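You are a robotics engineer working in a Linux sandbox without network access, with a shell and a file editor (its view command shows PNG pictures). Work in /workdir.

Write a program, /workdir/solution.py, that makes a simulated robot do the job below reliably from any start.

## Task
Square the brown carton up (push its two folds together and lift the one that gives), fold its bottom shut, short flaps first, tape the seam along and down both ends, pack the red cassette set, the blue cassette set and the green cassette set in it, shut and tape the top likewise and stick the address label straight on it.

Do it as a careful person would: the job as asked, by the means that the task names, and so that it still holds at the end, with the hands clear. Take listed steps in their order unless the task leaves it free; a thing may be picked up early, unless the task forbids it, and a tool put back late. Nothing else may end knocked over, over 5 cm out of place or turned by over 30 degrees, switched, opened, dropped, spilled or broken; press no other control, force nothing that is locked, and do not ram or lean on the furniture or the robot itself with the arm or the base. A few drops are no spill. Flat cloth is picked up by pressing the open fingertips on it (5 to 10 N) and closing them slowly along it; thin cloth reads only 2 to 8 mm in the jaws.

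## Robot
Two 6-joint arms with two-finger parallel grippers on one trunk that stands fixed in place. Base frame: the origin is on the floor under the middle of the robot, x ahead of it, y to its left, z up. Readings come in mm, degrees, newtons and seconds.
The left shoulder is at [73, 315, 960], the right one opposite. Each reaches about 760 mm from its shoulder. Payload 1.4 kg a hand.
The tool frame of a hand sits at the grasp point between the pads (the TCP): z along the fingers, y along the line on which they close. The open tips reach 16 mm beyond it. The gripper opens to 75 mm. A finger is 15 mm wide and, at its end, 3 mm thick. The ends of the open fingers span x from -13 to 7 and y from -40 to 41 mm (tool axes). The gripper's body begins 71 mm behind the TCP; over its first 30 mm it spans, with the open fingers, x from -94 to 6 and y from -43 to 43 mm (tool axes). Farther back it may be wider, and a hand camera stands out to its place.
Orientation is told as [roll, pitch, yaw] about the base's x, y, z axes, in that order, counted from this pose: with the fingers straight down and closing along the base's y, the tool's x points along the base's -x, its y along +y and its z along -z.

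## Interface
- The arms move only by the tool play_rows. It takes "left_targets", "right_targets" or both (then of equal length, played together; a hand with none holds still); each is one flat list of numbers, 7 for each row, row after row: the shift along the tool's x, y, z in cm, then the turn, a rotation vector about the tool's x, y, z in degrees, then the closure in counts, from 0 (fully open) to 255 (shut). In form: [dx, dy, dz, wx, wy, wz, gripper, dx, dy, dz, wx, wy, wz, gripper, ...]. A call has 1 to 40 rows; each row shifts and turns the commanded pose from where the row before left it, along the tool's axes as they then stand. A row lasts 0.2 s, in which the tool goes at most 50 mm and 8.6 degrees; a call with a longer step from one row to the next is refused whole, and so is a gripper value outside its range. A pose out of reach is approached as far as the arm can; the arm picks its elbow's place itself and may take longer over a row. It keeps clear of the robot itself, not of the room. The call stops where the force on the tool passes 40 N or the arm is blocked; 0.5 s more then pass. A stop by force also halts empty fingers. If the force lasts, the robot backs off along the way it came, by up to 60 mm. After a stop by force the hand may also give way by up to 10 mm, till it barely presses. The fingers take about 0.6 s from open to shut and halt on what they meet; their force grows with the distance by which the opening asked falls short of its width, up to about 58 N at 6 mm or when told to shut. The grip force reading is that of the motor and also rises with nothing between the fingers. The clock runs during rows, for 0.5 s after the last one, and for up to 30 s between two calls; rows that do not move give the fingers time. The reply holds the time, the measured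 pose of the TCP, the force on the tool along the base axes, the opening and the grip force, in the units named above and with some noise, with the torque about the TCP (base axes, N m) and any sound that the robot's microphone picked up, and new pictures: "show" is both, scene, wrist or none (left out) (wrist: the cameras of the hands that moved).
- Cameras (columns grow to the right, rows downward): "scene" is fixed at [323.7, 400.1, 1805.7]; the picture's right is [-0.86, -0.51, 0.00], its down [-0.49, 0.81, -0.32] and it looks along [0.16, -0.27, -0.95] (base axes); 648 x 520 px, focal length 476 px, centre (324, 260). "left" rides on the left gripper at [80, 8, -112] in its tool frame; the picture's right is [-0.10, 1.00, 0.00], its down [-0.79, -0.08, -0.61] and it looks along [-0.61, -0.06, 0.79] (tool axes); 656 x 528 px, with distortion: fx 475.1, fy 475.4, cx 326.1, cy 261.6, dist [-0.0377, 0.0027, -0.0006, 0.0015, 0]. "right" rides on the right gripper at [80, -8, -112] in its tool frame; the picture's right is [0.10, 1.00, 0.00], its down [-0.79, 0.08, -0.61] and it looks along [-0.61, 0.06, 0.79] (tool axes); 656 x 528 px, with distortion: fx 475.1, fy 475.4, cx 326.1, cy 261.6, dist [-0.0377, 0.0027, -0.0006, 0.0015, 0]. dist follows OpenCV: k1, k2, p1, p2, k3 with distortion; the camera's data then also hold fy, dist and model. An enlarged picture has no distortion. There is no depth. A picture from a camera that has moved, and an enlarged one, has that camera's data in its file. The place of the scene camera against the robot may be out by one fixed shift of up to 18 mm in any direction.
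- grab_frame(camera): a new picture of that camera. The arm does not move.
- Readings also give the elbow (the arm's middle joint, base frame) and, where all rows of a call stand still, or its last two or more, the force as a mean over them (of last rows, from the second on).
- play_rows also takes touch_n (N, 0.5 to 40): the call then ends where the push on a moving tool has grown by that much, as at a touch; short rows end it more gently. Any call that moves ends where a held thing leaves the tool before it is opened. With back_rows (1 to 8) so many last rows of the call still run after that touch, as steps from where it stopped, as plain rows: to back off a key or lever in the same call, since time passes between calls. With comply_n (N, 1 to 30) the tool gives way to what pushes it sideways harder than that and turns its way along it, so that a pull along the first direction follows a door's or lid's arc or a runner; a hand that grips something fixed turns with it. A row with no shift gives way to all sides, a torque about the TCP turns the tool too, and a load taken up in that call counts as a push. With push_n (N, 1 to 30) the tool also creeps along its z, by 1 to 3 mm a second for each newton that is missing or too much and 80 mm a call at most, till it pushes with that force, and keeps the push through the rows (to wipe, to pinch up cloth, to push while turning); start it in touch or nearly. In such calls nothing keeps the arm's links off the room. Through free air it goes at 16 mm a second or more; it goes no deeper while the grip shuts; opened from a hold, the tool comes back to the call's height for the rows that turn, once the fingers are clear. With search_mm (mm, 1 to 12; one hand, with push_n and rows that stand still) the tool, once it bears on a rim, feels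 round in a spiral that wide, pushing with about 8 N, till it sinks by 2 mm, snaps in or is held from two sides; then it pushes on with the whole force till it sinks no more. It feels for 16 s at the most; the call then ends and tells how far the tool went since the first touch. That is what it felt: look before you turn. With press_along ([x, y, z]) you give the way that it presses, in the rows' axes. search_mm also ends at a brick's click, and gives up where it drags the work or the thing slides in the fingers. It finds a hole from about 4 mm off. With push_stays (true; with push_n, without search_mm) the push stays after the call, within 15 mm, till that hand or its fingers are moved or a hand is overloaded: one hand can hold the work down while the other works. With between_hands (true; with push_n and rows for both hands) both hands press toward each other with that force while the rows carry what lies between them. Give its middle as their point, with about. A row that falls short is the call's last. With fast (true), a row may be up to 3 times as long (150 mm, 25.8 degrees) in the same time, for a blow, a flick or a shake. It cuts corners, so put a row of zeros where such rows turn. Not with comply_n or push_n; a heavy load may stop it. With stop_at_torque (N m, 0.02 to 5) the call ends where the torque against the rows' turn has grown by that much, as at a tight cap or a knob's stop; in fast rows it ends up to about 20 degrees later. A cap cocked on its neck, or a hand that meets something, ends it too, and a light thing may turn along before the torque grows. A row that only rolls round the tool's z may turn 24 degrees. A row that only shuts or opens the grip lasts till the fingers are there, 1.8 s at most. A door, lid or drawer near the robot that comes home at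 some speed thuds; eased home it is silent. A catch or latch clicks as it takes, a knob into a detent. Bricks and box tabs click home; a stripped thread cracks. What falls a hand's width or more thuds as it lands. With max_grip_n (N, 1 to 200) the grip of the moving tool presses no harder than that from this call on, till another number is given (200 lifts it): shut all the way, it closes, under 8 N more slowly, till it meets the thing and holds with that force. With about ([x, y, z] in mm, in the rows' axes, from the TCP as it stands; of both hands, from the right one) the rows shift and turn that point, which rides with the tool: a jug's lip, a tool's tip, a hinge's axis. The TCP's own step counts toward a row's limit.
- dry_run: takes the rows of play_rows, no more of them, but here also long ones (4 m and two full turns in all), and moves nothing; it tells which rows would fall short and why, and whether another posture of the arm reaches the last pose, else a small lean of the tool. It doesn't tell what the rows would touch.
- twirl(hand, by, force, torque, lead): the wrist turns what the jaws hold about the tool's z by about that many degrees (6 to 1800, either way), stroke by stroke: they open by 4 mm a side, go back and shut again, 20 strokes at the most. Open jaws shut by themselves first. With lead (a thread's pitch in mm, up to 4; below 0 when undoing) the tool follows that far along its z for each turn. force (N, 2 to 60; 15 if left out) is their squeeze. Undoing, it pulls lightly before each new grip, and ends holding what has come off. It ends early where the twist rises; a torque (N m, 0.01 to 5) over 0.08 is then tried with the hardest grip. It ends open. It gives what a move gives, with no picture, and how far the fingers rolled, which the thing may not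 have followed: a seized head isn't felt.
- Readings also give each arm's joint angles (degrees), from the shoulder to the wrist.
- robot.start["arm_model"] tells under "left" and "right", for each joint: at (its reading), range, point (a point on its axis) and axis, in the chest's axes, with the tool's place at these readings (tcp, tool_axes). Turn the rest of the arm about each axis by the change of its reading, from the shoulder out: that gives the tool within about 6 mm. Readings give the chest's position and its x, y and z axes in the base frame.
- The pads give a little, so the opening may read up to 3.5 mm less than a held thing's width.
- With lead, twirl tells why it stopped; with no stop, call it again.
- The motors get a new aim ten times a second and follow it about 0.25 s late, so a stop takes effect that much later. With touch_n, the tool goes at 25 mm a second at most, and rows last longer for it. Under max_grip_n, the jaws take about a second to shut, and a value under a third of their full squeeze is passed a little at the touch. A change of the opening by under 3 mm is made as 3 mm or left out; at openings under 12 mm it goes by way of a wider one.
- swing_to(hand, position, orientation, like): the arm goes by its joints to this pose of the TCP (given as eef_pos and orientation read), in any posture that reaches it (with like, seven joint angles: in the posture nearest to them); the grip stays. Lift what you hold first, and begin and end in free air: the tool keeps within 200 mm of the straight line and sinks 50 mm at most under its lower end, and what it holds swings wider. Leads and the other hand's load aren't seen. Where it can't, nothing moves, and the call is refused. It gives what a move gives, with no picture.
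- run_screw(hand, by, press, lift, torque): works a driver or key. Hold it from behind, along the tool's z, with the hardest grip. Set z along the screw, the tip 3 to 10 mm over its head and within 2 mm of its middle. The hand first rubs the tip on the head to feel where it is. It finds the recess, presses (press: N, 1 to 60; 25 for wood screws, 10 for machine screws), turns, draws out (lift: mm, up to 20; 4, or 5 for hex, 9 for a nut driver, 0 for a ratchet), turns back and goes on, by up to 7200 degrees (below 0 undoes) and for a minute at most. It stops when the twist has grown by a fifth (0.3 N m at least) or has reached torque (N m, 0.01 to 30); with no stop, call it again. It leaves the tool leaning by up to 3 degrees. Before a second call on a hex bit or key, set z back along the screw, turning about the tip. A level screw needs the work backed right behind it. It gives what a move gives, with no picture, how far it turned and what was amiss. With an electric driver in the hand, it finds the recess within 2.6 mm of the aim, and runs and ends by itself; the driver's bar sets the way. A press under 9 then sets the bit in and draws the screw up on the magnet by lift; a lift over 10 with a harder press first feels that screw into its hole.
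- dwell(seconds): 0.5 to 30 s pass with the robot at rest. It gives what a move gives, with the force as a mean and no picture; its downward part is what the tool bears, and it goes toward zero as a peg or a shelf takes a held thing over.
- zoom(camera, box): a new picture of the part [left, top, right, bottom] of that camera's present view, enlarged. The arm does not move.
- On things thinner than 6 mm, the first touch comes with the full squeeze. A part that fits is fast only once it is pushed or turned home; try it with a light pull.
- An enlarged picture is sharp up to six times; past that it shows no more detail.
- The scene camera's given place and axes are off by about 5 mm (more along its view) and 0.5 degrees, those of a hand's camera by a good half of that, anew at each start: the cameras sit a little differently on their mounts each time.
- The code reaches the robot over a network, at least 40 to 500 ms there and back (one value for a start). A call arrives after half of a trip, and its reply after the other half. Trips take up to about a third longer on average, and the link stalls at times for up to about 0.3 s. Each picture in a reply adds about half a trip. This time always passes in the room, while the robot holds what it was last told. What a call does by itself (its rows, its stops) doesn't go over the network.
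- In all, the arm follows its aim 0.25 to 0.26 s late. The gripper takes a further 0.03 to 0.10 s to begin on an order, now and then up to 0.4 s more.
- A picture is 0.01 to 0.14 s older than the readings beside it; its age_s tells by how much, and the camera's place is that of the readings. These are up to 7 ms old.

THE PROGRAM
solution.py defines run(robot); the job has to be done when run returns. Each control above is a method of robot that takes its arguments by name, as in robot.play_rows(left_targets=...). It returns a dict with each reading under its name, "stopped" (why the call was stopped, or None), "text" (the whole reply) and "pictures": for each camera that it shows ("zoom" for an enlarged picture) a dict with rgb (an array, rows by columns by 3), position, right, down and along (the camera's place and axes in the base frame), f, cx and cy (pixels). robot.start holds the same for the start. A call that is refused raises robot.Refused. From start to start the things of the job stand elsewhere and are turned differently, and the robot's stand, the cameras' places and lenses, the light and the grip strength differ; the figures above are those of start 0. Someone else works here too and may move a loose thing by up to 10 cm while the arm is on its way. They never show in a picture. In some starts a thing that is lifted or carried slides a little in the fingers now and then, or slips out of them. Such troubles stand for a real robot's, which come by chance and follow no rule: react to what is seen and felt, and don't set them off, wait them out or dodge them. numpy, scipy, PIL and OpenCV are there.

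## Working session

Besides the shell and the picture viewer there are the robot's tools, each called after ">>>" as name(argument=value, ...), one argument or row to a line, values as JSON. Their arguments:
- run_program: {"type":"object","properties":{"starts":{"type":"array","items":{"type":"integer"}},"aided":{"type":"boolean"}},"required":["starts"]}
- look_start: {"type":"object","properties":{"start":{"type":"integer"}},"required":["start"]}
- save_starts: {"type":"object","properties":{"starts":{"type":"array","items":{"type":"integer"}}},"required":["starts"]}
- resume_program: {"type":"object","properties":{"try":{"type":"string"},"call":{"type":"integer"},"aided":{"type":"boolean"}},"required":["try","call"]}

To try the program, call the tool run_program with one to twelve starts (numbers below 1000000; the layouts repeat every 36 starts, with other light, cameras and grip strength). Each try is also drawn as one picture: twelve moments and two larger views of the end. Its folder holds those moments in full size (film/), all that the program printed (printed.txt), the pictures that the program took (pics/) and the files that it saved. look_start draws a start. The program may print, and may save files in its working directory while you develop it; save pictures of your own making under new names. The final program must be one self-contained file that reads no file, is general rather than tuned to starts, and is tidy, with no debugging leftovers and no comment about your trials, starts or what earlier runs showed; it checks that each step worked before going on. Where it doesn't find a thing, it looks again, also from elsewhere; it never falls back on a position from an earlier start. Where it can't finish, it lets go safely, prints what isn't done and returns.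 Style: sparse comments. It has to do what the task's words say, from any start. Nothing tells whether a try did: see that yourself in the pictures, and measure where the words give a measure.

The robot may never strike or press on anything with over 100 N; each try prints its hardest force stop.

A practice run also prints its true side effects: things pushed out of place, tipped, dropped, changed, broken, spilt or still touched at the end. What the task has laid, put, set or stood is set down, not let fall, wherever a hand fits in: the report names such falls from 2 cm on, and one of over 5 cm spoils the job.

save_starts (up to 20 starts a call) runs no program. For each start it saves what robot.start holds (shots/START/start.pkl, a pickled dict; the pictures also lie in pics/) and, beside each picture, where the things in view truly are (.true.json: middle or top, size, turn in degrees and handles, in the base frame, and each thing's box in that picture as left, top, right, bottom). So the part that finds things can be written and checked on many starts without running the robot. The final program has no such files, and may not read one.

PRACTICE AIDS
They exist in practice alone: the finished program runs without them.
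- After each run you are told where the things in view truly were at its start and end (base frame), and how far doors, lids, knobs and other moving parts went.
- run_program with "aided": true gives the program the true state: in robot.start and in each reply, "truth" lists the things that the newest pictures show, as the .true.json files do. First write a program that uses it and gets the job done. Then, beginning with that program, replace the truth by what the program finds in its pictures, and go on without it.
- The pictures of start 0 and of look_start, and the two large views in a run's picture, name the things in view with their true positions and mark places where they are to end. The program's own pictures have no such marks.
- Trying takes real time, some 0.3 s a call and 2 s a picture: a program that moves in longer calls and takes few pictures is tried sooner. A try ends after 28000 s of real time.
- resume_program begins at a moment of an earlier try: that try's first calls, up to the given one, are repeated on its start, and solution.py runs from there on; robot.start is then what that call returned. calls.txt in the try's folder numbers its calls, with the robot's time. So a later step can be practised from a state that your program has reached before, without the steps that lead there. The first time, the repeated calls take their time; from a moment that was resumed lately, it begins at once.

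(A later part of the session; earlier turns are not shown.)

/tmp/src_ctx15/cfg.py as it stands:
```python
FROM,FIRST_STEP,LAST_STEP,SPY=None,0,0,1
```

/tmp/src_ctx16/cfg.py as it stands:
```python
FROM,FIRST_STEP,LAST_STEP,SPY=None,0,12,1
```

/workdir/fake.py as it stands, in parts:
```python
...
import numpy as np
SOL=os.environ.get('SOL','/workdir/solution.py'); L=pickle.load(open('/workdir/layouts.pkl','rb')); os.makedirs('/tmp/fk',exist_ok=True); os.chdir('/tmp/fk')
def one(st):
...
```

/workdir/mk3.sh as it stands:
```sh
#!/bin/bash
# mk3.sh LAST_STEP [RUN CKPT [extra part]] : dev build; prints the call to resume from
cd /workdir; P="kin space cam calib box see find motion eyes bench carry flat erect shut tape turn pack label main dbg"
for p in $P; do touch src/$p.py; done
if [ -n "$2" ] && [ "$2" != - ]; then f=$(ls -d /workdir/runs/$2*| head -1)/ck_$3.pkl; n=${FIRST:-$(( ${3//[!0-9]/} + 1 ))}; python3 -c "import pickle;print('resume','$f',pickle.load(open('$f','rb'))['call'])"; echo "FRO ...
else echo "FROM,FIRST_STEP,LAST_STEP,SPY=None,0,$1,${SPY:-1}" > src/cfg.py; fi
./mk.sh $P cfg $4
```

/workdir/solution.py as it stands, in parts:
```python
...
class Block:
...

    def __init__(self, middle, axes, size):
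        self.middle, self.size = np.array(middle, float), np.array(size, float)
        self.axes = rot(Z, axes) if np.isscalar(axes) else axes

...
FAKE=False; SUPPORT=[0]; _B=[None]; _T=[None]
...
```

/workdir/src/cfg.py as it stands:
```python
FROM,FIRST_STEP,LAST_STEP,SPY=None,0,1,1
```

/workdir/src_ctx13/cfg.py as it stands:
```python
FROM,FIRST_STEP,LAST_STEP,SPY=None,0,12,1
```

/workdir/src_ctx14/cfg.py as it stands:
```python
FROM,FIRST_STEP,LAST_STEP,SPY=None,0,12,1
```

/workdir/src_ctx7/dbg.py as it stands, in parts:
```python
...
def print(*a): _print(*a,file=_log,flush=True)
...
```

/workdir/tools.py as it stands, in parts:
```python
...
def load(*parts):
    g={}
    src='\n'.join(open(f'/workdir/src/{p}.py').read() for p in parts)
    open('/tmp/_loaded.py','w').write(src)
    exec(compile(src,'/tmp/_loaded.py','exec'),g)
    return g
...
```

```bash
cd /workdir && cat src/turn.py src/pack.py src/label.py; sed -n 120,134p src/see.py; cat mk.sh; head -20 src/kin.py
```

```text
PADDLES = {'left': 48, 'right': 0}


def lowest(box):
    """How far the carton's middle lies over its lowest point."""
    body = box.body()
    return np.abs(body.axes[2]) @ body.size / 2 + (box.middle - body.middle)[2] - 1


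def carrying_plan(a, box, goal, pitch, blocks, lifted=True):
    """An open and a shut hand on the long walls raise the carton's near side by pitch and set it down at goal (x, y, yaw).

    The open hand turns the carton and the shut one is its pivot. To lift it the fingers stay nearly level, or their tips would slide.
    Returns the score, each hand's path, the carton's turns along it and the carton at its end."""
    across, t = box.axes[:, 1], np.r_[0, np.linspace(0, 1, 25), 1]
    on, checked = np.clip(1.3 * t - 0.15, 0, 1), np.r_[0, 1:26:3, 26]
    yaws = rot(Z, wrap(goal[2] + 90 - bearing(across)) * on)
    turns = yaws @ rot(across, pitch * on)
    middles = box.middle + np.outer(on, vec(*goal[:2], 0) - box.middle)
    middles[:, 2] = TABLE + vec(*(lowest(box.but(axes=R @ box.axes)) for R in turns))
    middles[:, 2] += np.minimum(16 if pitch else 8, 110 * np.minimum(t, 1 - t)) * lifted
    touched = middles + turns @ box.axes[:, 2] * (24 if middles[-1, 2] < TABLE + 70 else 8)
    rim = 2 * (box.body().middle[2] - TABLE) - lowest(box)
    slabs = Block(middles[checked, None], turns[checked] @ box.axes, (LENGTH + 8, WIDTH + 8, 250 if lifted else 2 * rim + 8))
    ahead, spans, plans = np.cross(across, Z), WIDTH / 2 + np.r_[28, np.full(25, 5), 28], {}
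    for side in SIDES:
        inward, pivot = across * SIGN[side], not PADDLES[side]
        leans, rises = ((45, 55, 65, 72, 77, 84), range(-90, 271, 45 if pivot else 15)) if lifted else ((25, 35, 45, 55, 65), (0, -20, 20, -40, 40))
        lean, rise, roll = np.array(list(itertools.product(leans, rises, range(0, 360, 30 if pivot else 180))), float).T
        Rs = (yaws if pivot else turns) @ (rot(across, -rise) @ rot(ahead * SIGN[side], lean) @ frame(-Z, ahead) @ rot(Z, roll))[:, None]
        if lifted:
            Rs = Rs[(Rs[..., 2, 2].min(1) > -0.23) & (Rs[:, -1, 2, 2] < 0.05)]
        ps = touched - turns @ inward * spans[:, None] - Rs @ TIP
        plans[side] = a.score(side, ps[:, checked], Rs[:, checked], PADDLES[side], blocks, [slabs], other=False), ps, Rs
    return *a.pair(plans, PADDLES.values(), 15), turns, box.but(middle=middles[-1], axes=turns[-1] @ box.axes)


def carry_box(b, plan, squeeze=8):
    """Carries the carton between both hands as planned and finds it again."""
    a, (score, plans, turns, end), start = b.a, plan, b.box
    if score < -1:
        raise Trouble('the carton cannot be reached from both sides')
    note('carry', score, start.middle, end.middle, [Rs[0][:, 2] for _, Rs in plans.values()])
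    inward = {s: turns @ start.axes[:, 1] * SIGN[s] for s in SIDES}
    a.travel_both({s: (ps[0], Rs[0]) for s, (ps, Rs) in plans.items()}, PADDLES.values(), parts(b))
    if b.box_moved():
        b.see_box((12, 6, 0.5, 2))
        return
    free = {s: list(zip(*plan)) for s, plan in plans.items()}
    held = {s: [braced(s, *pose, n * squeeze) for pose, n in zip(free[s], inward[s])] for s in SIDES}
    span = lambda: norm(a.point('left') - a.point('right'))
    a.play({s: glide(*free[s][:2], steps=3) + glide(free[s][1], held[s][1], steps=5) for s in SIDES})
    note('span', (a.point('left') - start.middle) @ start.axes, (a.point('right') - start.middle) @ start.axes)
    spy(b, 'squeezed')
    width, now = span(), 15
    if not a.play({s: path[2:16] for s, path in held.items()}) and span() > width - 5:
        note('span', width, span()); spy(b, 'half')
        a.play({s: path[16:-1] + [(path[-1][0] - Z * 3, path[-1][1]) for path in [path[:-1]] * 2] for s, path in held.items()})
        now = -2
    note('span', width, span()); spy(b, 'carried')
    a.play({s: glide(a.aim[s], free[s][now], steps=4) + glide(free[s][now], (free[s][now][0] - inward[s][now] * 23, free[s][now][1]), steps=3)
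            for s in SIDES})
    b.set_box(end)
    b.see_box((10, 5, 0.5, 3), [start.but(middle=vec(*end.middle[:2], start.middle[2]))])


def place_of(box):
    return vec(*box.middle[:2], bearing(box.axes[:, 1]) - 90)


def hop(b, place):
    """Carries the standing carton to the place, or as far toward it as the hands manage in one go."""
    carry_box(b, best_carry(b, np.linspace(place, place_of(b.box), 6)[:5], 0))


def bring_box(b, spot, enough=lambda box: False):
    """Moves the standing carton to the spot, or only till it stands well enough."""
    for _ in range(5):
        if at_spot(b.box, spot) or enough(b.box):
            return
        hop(b, place_of(spot))


def best_carry(b, goals, pitch, suits=lambda box: 9):
    """The plan to the first of the goals that the arms manage well and that suits what follows, else the best."""
    blocks = b.blocks('carton')

    def room(plan):
        yaw = place_of(plan[3])[2]
        rim = outline(Block((*plan[3].middle[:2], TABLE + 30), yaw, np.abs(rot(Z, -yaw) @ plan[3].axes) @ (LENGTH, WIDTH, DEPTH)))
        return min(plan[0], inside(b.table, rim).min() + 35, gap(rim, blocks[1:]) - 30)

    plans = (carrying_plan(b.a, b.box, goal, pitch, blocks, lifted) for lifted in (True, False)[:1 if pitch else 2] for goal in goals)
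    plan, score = first_good(plans, (room, lambda plan: suits(plan[3])), 3)
    note('best', score)
    return plan


def near(place):
    return np.add(place, sorted(itertools.product((0, -15, 15, 30), (0, -25, 25), (0, -7, 7)), key=lambda d: norm(d * vec(1, 0.7, 3))))


def upside_down(x, y, yaw):
    """The carton on its open top flaps, with the top as the end being worked on."""
    return Carton((x, y, TABLE + 119), rot(Z, yaw) * (-1, 1, -1), under=[90] * 4)


def quarter_turns(b, start, place):
    blocks = b.blocks('carton', *ORDER)
    first = carrying_plan(b.a, start, place, 90, blocks)
    return first, carrying_plan(b.a, first[3], place, 90, blocks)


def turning_place(b):
    """Where the carton is best turned over and packed."""
    places = sorted(((x, y, round(y / 9) + turn) for x in (435, 415, 455, 475) for y in range(-20, 221, 30) for turn in (3, -4, 10)),
                    key=lambda p: norm(vec(p[0] - 440, (p[1] - 30) / 2, (p[2] - p[1] / 9 - 3) * 3)))
    packable = lambda p: packing_score(b.a, Carton((*p[:2], TABLE + 50), p[2], under=[90] * 4), b.blocks('carton', *ORDER)) + 2
    on_table = lambda p: inside(b.table, outline(Block((*p[:2], TABLE), p[2], (LENGTH, WIDTH, 0)))).min() / 2 + 5
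    place, score = first_good(places, (on_table, packable, lambda p: min(plan[0] for plan in quarter_turns(b, upside_down(*p), p))), 5)
    note('turning', place, score)
    return vec(*place)


def turning_floor(b, start):
    """The cells of the table that turning the carton over takes."""
    ways = quarter_turns(b, upside_down(*place_of(start)), b.turning)
    return floor_taken([Block((*p[:2], TABLE), p[2], (270, 190, 9)) for p in np.linspace(place_of(start), b.turning, 4)], [plan[1] for plan in ways])


def turn_over(b):
    """Turns the carton onto its taped bottom in two quarter turns."""
    a, blocks = b.a, b.blocks('carton', *ORDER)
    if b.box.under.min() < 90:
        glance(b)
        clear_away(b, turning_floor(b, b.box))
        b.set_box(Carton(b.box.middle, b.box.axes * (-1, 1, -1), 180 - b.box.shear, under=[90] * 4))
    turnable = lambda box: carrying_plan(a, box, place_of(box), 90, blocks)[0]
    for _ in range(8):
        up = b.box.axes[2, 2]
        if up > 0.5:
            return
        places = near(b.turning)[:12 if place_of(b.box)[2] > b.turning[2] - 25 else 1]
        plan = best_carry(b, places, 90, turnable if up < -0.5 else lambda end: packing_score(a, end, blocks) + 2)
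        if plan[0] > 1 or norm(place_of(b.box) - b.turning) < 12:
            carry_box(b, plan)
        else:
            hop(b, b.turning)
    raise Trouble('the carton does not get turned over')
SLOTS, SHIFTS = (51, 0, -51), (-28, -18, 18, 28)


def slots(box, along):
    """A cassette set standing across the carton, either way round."""
    return either_way(cassette(*box.at(along, 0, 0)[:2], bearing(box.axes[:, 1]), 5))


def way_in(box, along):
    """Down between the flaps at the carton's near end, then over to the slot."""
    back = box.axes[:, 0] * min(0, -45 - along)
    return np.array([back + Z * 178, back + Z * 130, back + Z * 85, Z * 80, Z * 45, Z * 12, Z * 0])


def packing_score(a, box, blocks):
    grips = cassette_grips(SHIFTS)
    return min(putting_scores(a, slots(box, along)[0], grips, way_in(box, along), blocks + box.plates()).max() for along in SLOTS)


def in_box(b, colour, views):
    """How many square millimetres of that colour the views show inside the carton."""
    within_walls = b.box.body(False).distance(GROUND + Z * 50) < -6
    return max(np.nansum(plan_of([view], colour, 76, b.box.plates())[within_walls]) * CELL ** 2 for view in views)


def pack(b):
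    a = b.a
    packable = lambda box: packing_score(a, box, b.blocks('carton', *ORDER)) + 2
    for colour, along in list(zip(ORDER, SLOTS))[len(b.packed):]:
        if packable(b.box) < 2.5:
            carry_box(b, best_carry(b, near(b.turning + (-15, 25, 0)), 0, packable))
        a.park('right', b.blocks())
        for _ in range(3):
            if move_cassette(b, colour, slots(b.box, along), way_in(b.box, along), b.blocks('carton', *ORDER) + b.box.plates(),
                             cassette_grips(SHIFTS), lambda: not b.box_moved(['left'])):
                break
            clear_away(b, floor_taken([Block(b.box.middle, b.box.axes, (280, 230, 9))]), also=[colour])
        else:
            raise Trouble(f'the {colour} cassette set is out of reach')
        del b.things[colour]
        b.packed.append(colour)
        b.see_box((6, 3, 0.5, 3))
        area = in_box(b, colour, [b.e.scene(b.box.middle), b.e.hand('left')])
        note('packed', colour, area, [(t['centre'], t['yaw'], t['tilt']) for t in thing('cassette set')])
        if area < 1000 and not FAKE:
            raise Trouble(f'the {colour} cassette set is not in the carton')
# The near finger's pad against the label's overhanging edge: how far ahead of and above that edge's place, and the opening.
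LIFT = ((4, 1, 75), (5.5, 8, 75), (8.5, 15, 75), (13, 20, 75), (15, 22, 60), (17, 23, 45), (18, 24, 30), (19, 25, 15), (20, 26, 0))
PEEL = np.array([(2, 15), (8, 30), (25, 55), (50, 80), (50, 110)])
SHEET = np.column_stack([Z, X, Y])


def shut_box(x, y, yaw):
    return Carton((x, y, TABLE + 50), yaw, folds=[90] * 4, under=[90] * 4)


def label_grip(label, bend, skew, flip, spare):
    """The near finger comes down spare short of the label's overhanging end and turns it up; the far one then closes on it.

    Returns the hand's path, and where the peeled label's middle and axes will be in its frame."""
    u, v = heading(label[2]), heading(label[2] + 90)
    R = rot(u, -bend) @ frame(v * cos(skew) - u * sin(skew), Z * flip)
    axes, shallow = R.T @ rot(u, -bend - 2) @ rot(Z, label[2]), max(0, 22 - 75 * cos(bend))
    edge = vec(*label[:2], TABLE + 75) - v * LABEL[1] / 2 - R[:, 2] * shallow
    path = [(edge + v * ahead + Z * up + R[:, 1] * flip * width / 2, R, counts(width)) for ahead, up, width in ((-spare, 0, 75), *LIFT)]
    return path, (axes[:, 1] * (LABEL[1] / 2 + shallow - 9), axes)


def peeling(label, pose):
    return [(pose[0] + heading(label[2] + 90) * ahead + Z * up, pose[1]) for ahead, up in PEEL]


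def peeling_score(b, grip):
    path = label_grip(b.label, *grip)[0]
    (p, R, _), around = path[0], b.blocks('feeder', 'carton')
    stages = (75, [p + Z * 45, p, path[1][0]]), (15, [pose[0] for pose in path[-2:] + peeling(b.label, path[-1])[1::2]])
    return min(b.a.score('right', np.array([ps]), repeated(R[None], len(ps)), width, around, [b.things['feeder']], False)[0] for width, ps in stages)


def laying_plan(a, box, held, blocks):
    """The label's free end meets the top first; the hand then sinks round it and draws back from under it.

    Returns the score, the hand's poses and the place where the label comes to lie."""
    (middle, axes), options = held, []
    free = (middle - TIP) @ axes[:, 1] + LABEL[1] / 2
    root = middle + axes[:, 1] * (LABEL[1] / 2 - free)
    for turn, side, tilt in itertools.product((-90, 90), (-24, 24), (40, 45, 50)):
        lying_axes, place = box.axes @ rot(Z, turn), box.at(0, side, DEPTH / 2 + 1.5)
        arc = [(free * cos(t) - 0.08 * (tilt - t), free * sin(t)) for t in np.linspace(tilt, 5, 9)]
        way = [np.add(arc[0], (0, 28)), *arc, np.add(arc[-1], (30, 6)), np.add(arc[-1], (60, 36))]
        R = lying_axes @ rot(X, -tilt) @ axes.T
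        ps = np.array([place + lying_axes[:, 1] * (LABEL[1] / 2 - back) + Z * up - R @ root for back, up in way])
        score = a.score('right', ps[None], repeated(R[None], len(ps)), 10, blocks, [box.body(False)], False)[0]
        options.append((min(score, 8) - (tilt - 40) / 5, [(p, R) for p in ps], (place, lying_axes)))
    return max(options, key=lambda option: option[0])


def label_again(b, views):
    others = b.solids('feeder')
    pose = best_fit(lambda k: [label_sheet(*k)], [b.label], (4, 4, 2), views, 'paper', others, 4, least=0.7)
    return find_label(views, b.table, others) if pose is None else pose


def best_label_grip(b, box):
    """A grip that peels the label and can lay it on the carton, and its score."""
    grips = sorted(itertools.product((66, 72, 77, 81, 85), (0, -15, 15, -30, 30), (1, -1), (10, 3)), key=lambda g: g[0] + abs(g[1]) / 3 - 3 * g[3])
    layable = lambda grip: laying_plan(b.a, box, label_grip(b.label, *grip)[1], b.blocks('carton'))[0]
    grip, score = first_good(grips, (lambda grip: peeling_score(b, grip), layable), 6)
    note('label grip', grip, score)
    return grip, score


def peel_label(b):
    """Peels the label off its feeder; returns where it should be in the hand's frame."""
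    a, sure = b.a, False
    for _ in range(6):
        old, grip = b.label, best_label_grip(b, b.box)[0]
        p, R, a.closure['right'] = label_grip(old, *grip)[0][0]
        a.reach('right', p + Z * 45, R, b.blocks())
        a.level('right')
        pose = label_again(b, [b.e.hand('right'), b.e.scene(p, 380)])
        note('label', old, pose, [(t['centre'], t['yaw']) for t in thing('address label')])
        if pose is None and not sure:
            b.set_label(b.search('label', lambda views: label_again(b, views), p, ['right']))
            sure = True
            continue
        b.set_label(old if pose is None else pose)
        sure = False
        if norm(b.label - old) > 10:
            continue
        path, held = label_grip(b.label, *grip)
        a.move('right', *path[0][:2], speed=8)
        a.settle('right', path[0][0], np.zeros(3))
        path = [(p + a.aim['right'][0] - path[0][0], R, closure) for p, R, closure in path]
        lspy(b, 'open')
        a.play({'right': [pose for pose in path[1:5] for _ in range(3)]})
        lspy(b, 'raised')
        a.play({'right': [pose for pose in path[5:] for _ in range(3)] + path[-1:] * 4}, max_grip_n=25)
        lspy(b, 'pinched')
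        a.play({'right': through([a.aim['right'], *peeling(b.label, a.aim['right'])], 6)})
        lspy(b, 'peeled')
        a.shift('right', Y * 90 + Z * 20)
        if FAKE or best_fit(lambda k: [label_sheet(*k)], [b.label], (3, 3, 2), [b.e.scene(path[0][0], 380)], 'paper', (), 4, least=0.7) is None:
            return held
    raise Trouble('the label does not come off its feeder')


def label_in_hand(b, held, views):
    """Where the views show the label in the hand's frame, or None."""
    p, R = b.a.pose('right')
    moved = lambda k: (held[0] + held[1] @ k[:3], held[1] @ from_rotvec(k[3:]))
    shape = lambda k: [Block(p + R @ moved(k)[0], R @ moved(k)[1] @ SHEET, (0.2, *LABEL))]
    k = best_fit(shape, [np.zeros(6)], (4, 5, 3, 4, 2, 3), views, 'paper', (), 4, least=0.6)
    note('in hand', k, SUPPORT[0], None if k is None else shape(k)[0].middle, [(t['centre'], t['yaw'], t['tilt']) for t in thing('address label')])
    return None if k is None else moved(k)


def lay_label(b, held):
    """Sticks the held label on the carton's top; returns its place there."""
    a, seen = b.a, None
    for attempt in range(4):
        score, poses, place = laying_plan(a, b.box, held, b.blocks('carton'))
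        note('lay', score, poses[0][0], poses[0][1][:, 2])
        corners = held[0] + np.array(list(itertools.product((-30, 30), (0, 48), (0,)))) @ held[1].T
        a.hold('right', np.column_stack([corners, np.full(4, 12)]))
        a.reach('right', *poses[0], b.blocks())
        a.level('right')
        a.hold('right', None)
        old, views = b.box, b.views(place[0] + Z * 30, ['left'], ((25, 55, 330), (0, 70, 380))[attempt % 2], 340)
        found = b.find_box(views, [old], (5, 3, 0.3, 0.1))
        b.set_box(b.see_box((5, 3, 0.3, 0.1)) if found is None else found[0])
        if norm(b.box.middle - old.middle) > 12 or b.box.axes[:, 0] @ old.axes[:, 0] < cos(6):
            continue
        seen = label_in_hand(b, held, views)
        if seen is not None:
            break
    a.park('left', b.blocks())
    score, poses, place = laying_plan(a, b.box, seen or held, b.blocks('carton'))
    a.move('right', *poses[0])
    a.level('right')
    lspy(b, 'hover')
    a.play({'right': through(poses[:-2], 4)})
    lspy(b, 'down')
    a.grip('right', 10)
    a.play({'right': glide(*poses[-3:-1], 3) + glide(*poses[-2:], 8)})
    lspy(b, 'laid')
    return place


def press_label(b, place):
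    """Dabs the label down with the shut right hand."""
    a, (middle, axes) = b.a, place
    spots = [middle + axes @ vec(x * (-1) ** i, y, 0) for i, y in enumerate((48, 24, 0, -24, -48)) for x in (-27, 0, 27)]
    leans, tips = hands(range(-30, 61, 30), (10, 25, 35), (0, -45, 45)), np.array([spots[0] + Z * 25, *spots, spots[-1] + Z * 50])
    scores, _, Rs = tip_plan(a, 'right', tips, leans, b.blocks('carton'), [b.box.body(False)], other=True)
    R = Rs[np.argmax(np.minimum(scores, 9) - Rs[:, 0, 2, 2]), 0]
    a.closure['right'] = 255
    a.reach('right', tips[0] - R @ TIP, R, b.blocks())
    path = []
    for spot in spots:
        over, on = (spot + Z * 9 - R @ TIP, R), braced('right', spot - Z * 2 - R @ TIP, R, -Z * 7)
        path += [over, over, *glide(over, on, 5), on, on, over, over]
    a.play({'right': path})
    a.shift('right', Z * 50)


def label_askew(b, place):
    """By how many degrees the label lies askew on the carton; None if it is not to be seen there."""
    views = b.views(place[0], ['left'], (0, 70, 380), 340)
    found = b.find_box(views, [b.box], (3, 2, 0.3, 0.1))
    box = b.box if found is None else found[0]
    guess = *place[0][:2], bearing(place[1][:, 0])
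    pose = best_fit(lambda k: [label_sheet(*k, place[0][2] - TABLE)], [guess], (8, 8, 5), views, 'paper', (), 4, least=0.7)
    note('label lies', pose, guess, SUPPORT[0], box.middle, bearing(box.axes[:, 0]), [(t['centre'], t['yaw'], t['tilt']) for t in thing('address label')])
    return None if pose is None else abs(wrap(pose[2] - bearing(box.axes[:, 0]), 90))


def stick_label(b):
    a, blocks = b.a, b.blocks('carton')
    if best_label_grip(b, b.box)[1] < 2:
        held = label_grip(b.label, *best_label_grip(b, shut_box(*b.turning))[0])[1]
        layable = lambda box: laying_plan(a, box, held, blocks)[0]
        spots = (shut_box(*place) for place in np.linspace(place_of(b.box), b.turning + (20, -20, 20), 7))
        bring_box(b, first_good(spots, (layable, lambda box: carrying_plan(a, box, place_of(box), 0, blocks)[0]), 7)[0], lambda box: layable(box) > 5)
    a.park('left', b.blocks())
    place = lay_label(b, peel_label(b))
    press_label(b, place)
    a.park('right', b.blocks())
    askew = label_askew(b, place)
    if askew is None or askew > 8:
        raise Trouble('the label does not lie straight on the carton')
        scores[np.abs(wrap(yaws - yaws[k], period)) < 30, max(i - 3, 0):i + 4, max(j - 3, 0):j + 4] = 0
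    return found


def best_fit(shape, guesses, *details, least=0.55):
    """Of the fits from several guesses, the values that the pictures bear out best; None if they bear out none."""
    values, best = None, least
    for guess in guesses:
        found, support, _ = fit(shape, guess, *details)
        if support > best:
            values, best = found, support
        if best > 0.85:
            break
    SUPPORT[0] = best * 100
    return values
#!/bin/bash
cd /workdir; for f in "$@"; do cat src/$f.py; echo; echo; done > solution.py; python3 -m py_compile solution.py
import itertools
import re

import cv2
import numpy as np
from scipy import linalg, ndimage, sparse
from scipy.optimize import least_squares
from scipy.spatial.transform import Rotation as Rot

X, Y, Z = np.eye(3)
SIDES = ('left', 'right')
OTHER = {'left': 'right', 'right': 'left'}
SIGN = {'left': -1.0, 'right': 1.0}
DOWN = np.diag([-1.0, 1.0, -1.0])
AHEAD = np.array([[0, 0, 1.0], [0, 1, 0], [-1, 0, 0]])
LIMITS = np.array([[-148, 173], [-88, 118], [2, 175], [-88, 88], [2, 178], [-118, 118]], float)
UPPER, FORE, FORE_ANGLE = 264.0, np.hypot(245, 60), np.arctan2(60, 245)
TIP = np.array([0, 0, 16.0])
TABLE = 740.0
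STIFFNESS = np.array([360, 400, 400, 14, 13.5, 14])
```

```bash
cd /workdir && cat > strip.py <<'E'
# builds the clean solution from src/ -> argv[1] (default solution.py)
import ast,re,sys
P="kin space cam calib box see find motion eyes bench carry flat erect shut tape turn pack label main".split()
text='\n\n\n'.join(open(f'/workdir/src/{p}.py').read().strip('\n') for p in P)+'\n'
text=open('/workdir/src/head.txt').read()+text
text=text.replace('FAKE or ','').replace(' and not FAKE','')
def debug(n):
    if isinstance(n,ast.Expr) and isinstance(n.value,ast.Call) and getattr(n.value.func,'id','') in('note','spy','gspy','lspy'): return True
    if isinstance(n,ast.If) and all(map(debug,n.body)) and not n.orelse: return True
    return isinstance(n,ast.Assign) and isinstance(n.targets[0],ast.Subscript) and getattr(n.targets[0].value,'id','')=='SUPPORT'
lines=text.split('\n'); drop=set(); keep=set()
for n in ast.walk(ast.parse(text)):
    if isinstance(n,ast.stmt) and debug(n): drop|=set(range(n.lineno-1,n.end_lineno))
    elif isinstance(n,ast.stmt) and not hasattr(n,'body'): keep|=set(range(n.lineno-1,n.end_lineno))
assert not drop&keep,[lines[i] for i in drop&keep]
lines=[l for i,l in enumerate(lines) if i not in drop]; text='\n'.join(lines); tree=ast.parse(text); edits=[]
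for f in ast.walk(tree):
    if isinstance(f,ast.FunctionDef):
        names=[n for n in ast.walk(f) if isinstance(n,ast.Name)]; loaded={n.id for n in names if isinstance(n.ctx,ast.Load)}
        for n in names:
            if isinstance(n.ctx,ast.Store) and n.id not in loaded and n.id!='_': edits.append(n)
        for x in f.args.args:
            if x.arg not in loaded and x.arg!='self': print('unused arg',f.name,x.arg)
for n in sorted(set(edits),key=lambda n:(n.lineno,-n.col_offset)):
    l=lines[n.lineno-1]; lines[n.lineno-1]=l[:n.col_offset]+'_'+l[n.end_col_offset:]
    if lines[n.lineno-1].strip().startswith('_ ='): print('dead',lines[n.lineno-1])
text='\n'.join(lines); tree=ast.parse(text)
used={n.id for n in ast.walk(tree) if isinstance(n,ast.Name) and isinstance(n.ctx,ast.Load)}|{n.attr for n in ast.walk(tree) if isinstance(n,ast.Attribute)}
defs=[n.name for n in ast.walk(tree) if isinstance(n,(ast.FunctionDef,ast.ClassDef))]+[x.id for n in tree.body if isinstance(n,ast.Assign) for x in ast.walk(n.targets[0]) if isinstance(x,ast.Name)]
defs+=[(x.asname or x.name) for n in tree.body if isinstance(n,(ast.Import,ast.ImportFrom)) for x in n.names]
print('unused:',[d for d in defs if d not in used and d not in('run','__init__')])
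import builtins
stored={n.id for n in ast.walk(tree) if isinstance(n,ast.Name) and not isinstance(n.ctx,ast.Load)}|{n.arg for n in ast.walk(tree) if isinstance(n,ast.arg)}|set(defs)|{n.name for n in ast.walk(tree) if isinstance(n,ast.ExceptHandler)}
print('undefined:',{n.id for n in ast.walk(tree) if isinstance(n,ast.Name)}-stored-set(dir(builtins)))
open(sys.argv[1] if len(sys.argv)>1 else '/workdir/solution.py','w').write(text); print(len(lines),'lines, longest',max(map(len,lines)))
E
cat > src/head.txt <<'E'
"""Squares a flat carton up, folds and tapes its bottom, packs three cassette sets, shuts and tapes its top and labels it.

Lengths are in millimetres, angles in degrees and forces in newtons, in the robot's base frame unless said otherwise."""
E
python3 strip.py /tmp/clean.py; ls runs | tail -30 | tr '\n' ' '; SPY=0 ./mk3.sh 12 -; cat src/cfg.py
```

```text
unused arg line_up place
unused: []
undefined: set()
2942 lines, longest 162
077_start23 078_start12 078_start14 078_start27 078_start28 078_start30 078_start33 079_start18 079_start20 079_start25 079_start3 080_start20 080_start25 080_start3 081_start24 081_start25 081_start26 081_start27 081_start28 081_start29 081_start30 081_start31 081_start32 081_start33 081_start34 081_start35 082_start10 082_start17 082_start22 082_start3 FROM,FIRST_STEP,LAST_STEP,SPY=None,0,12,0
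```

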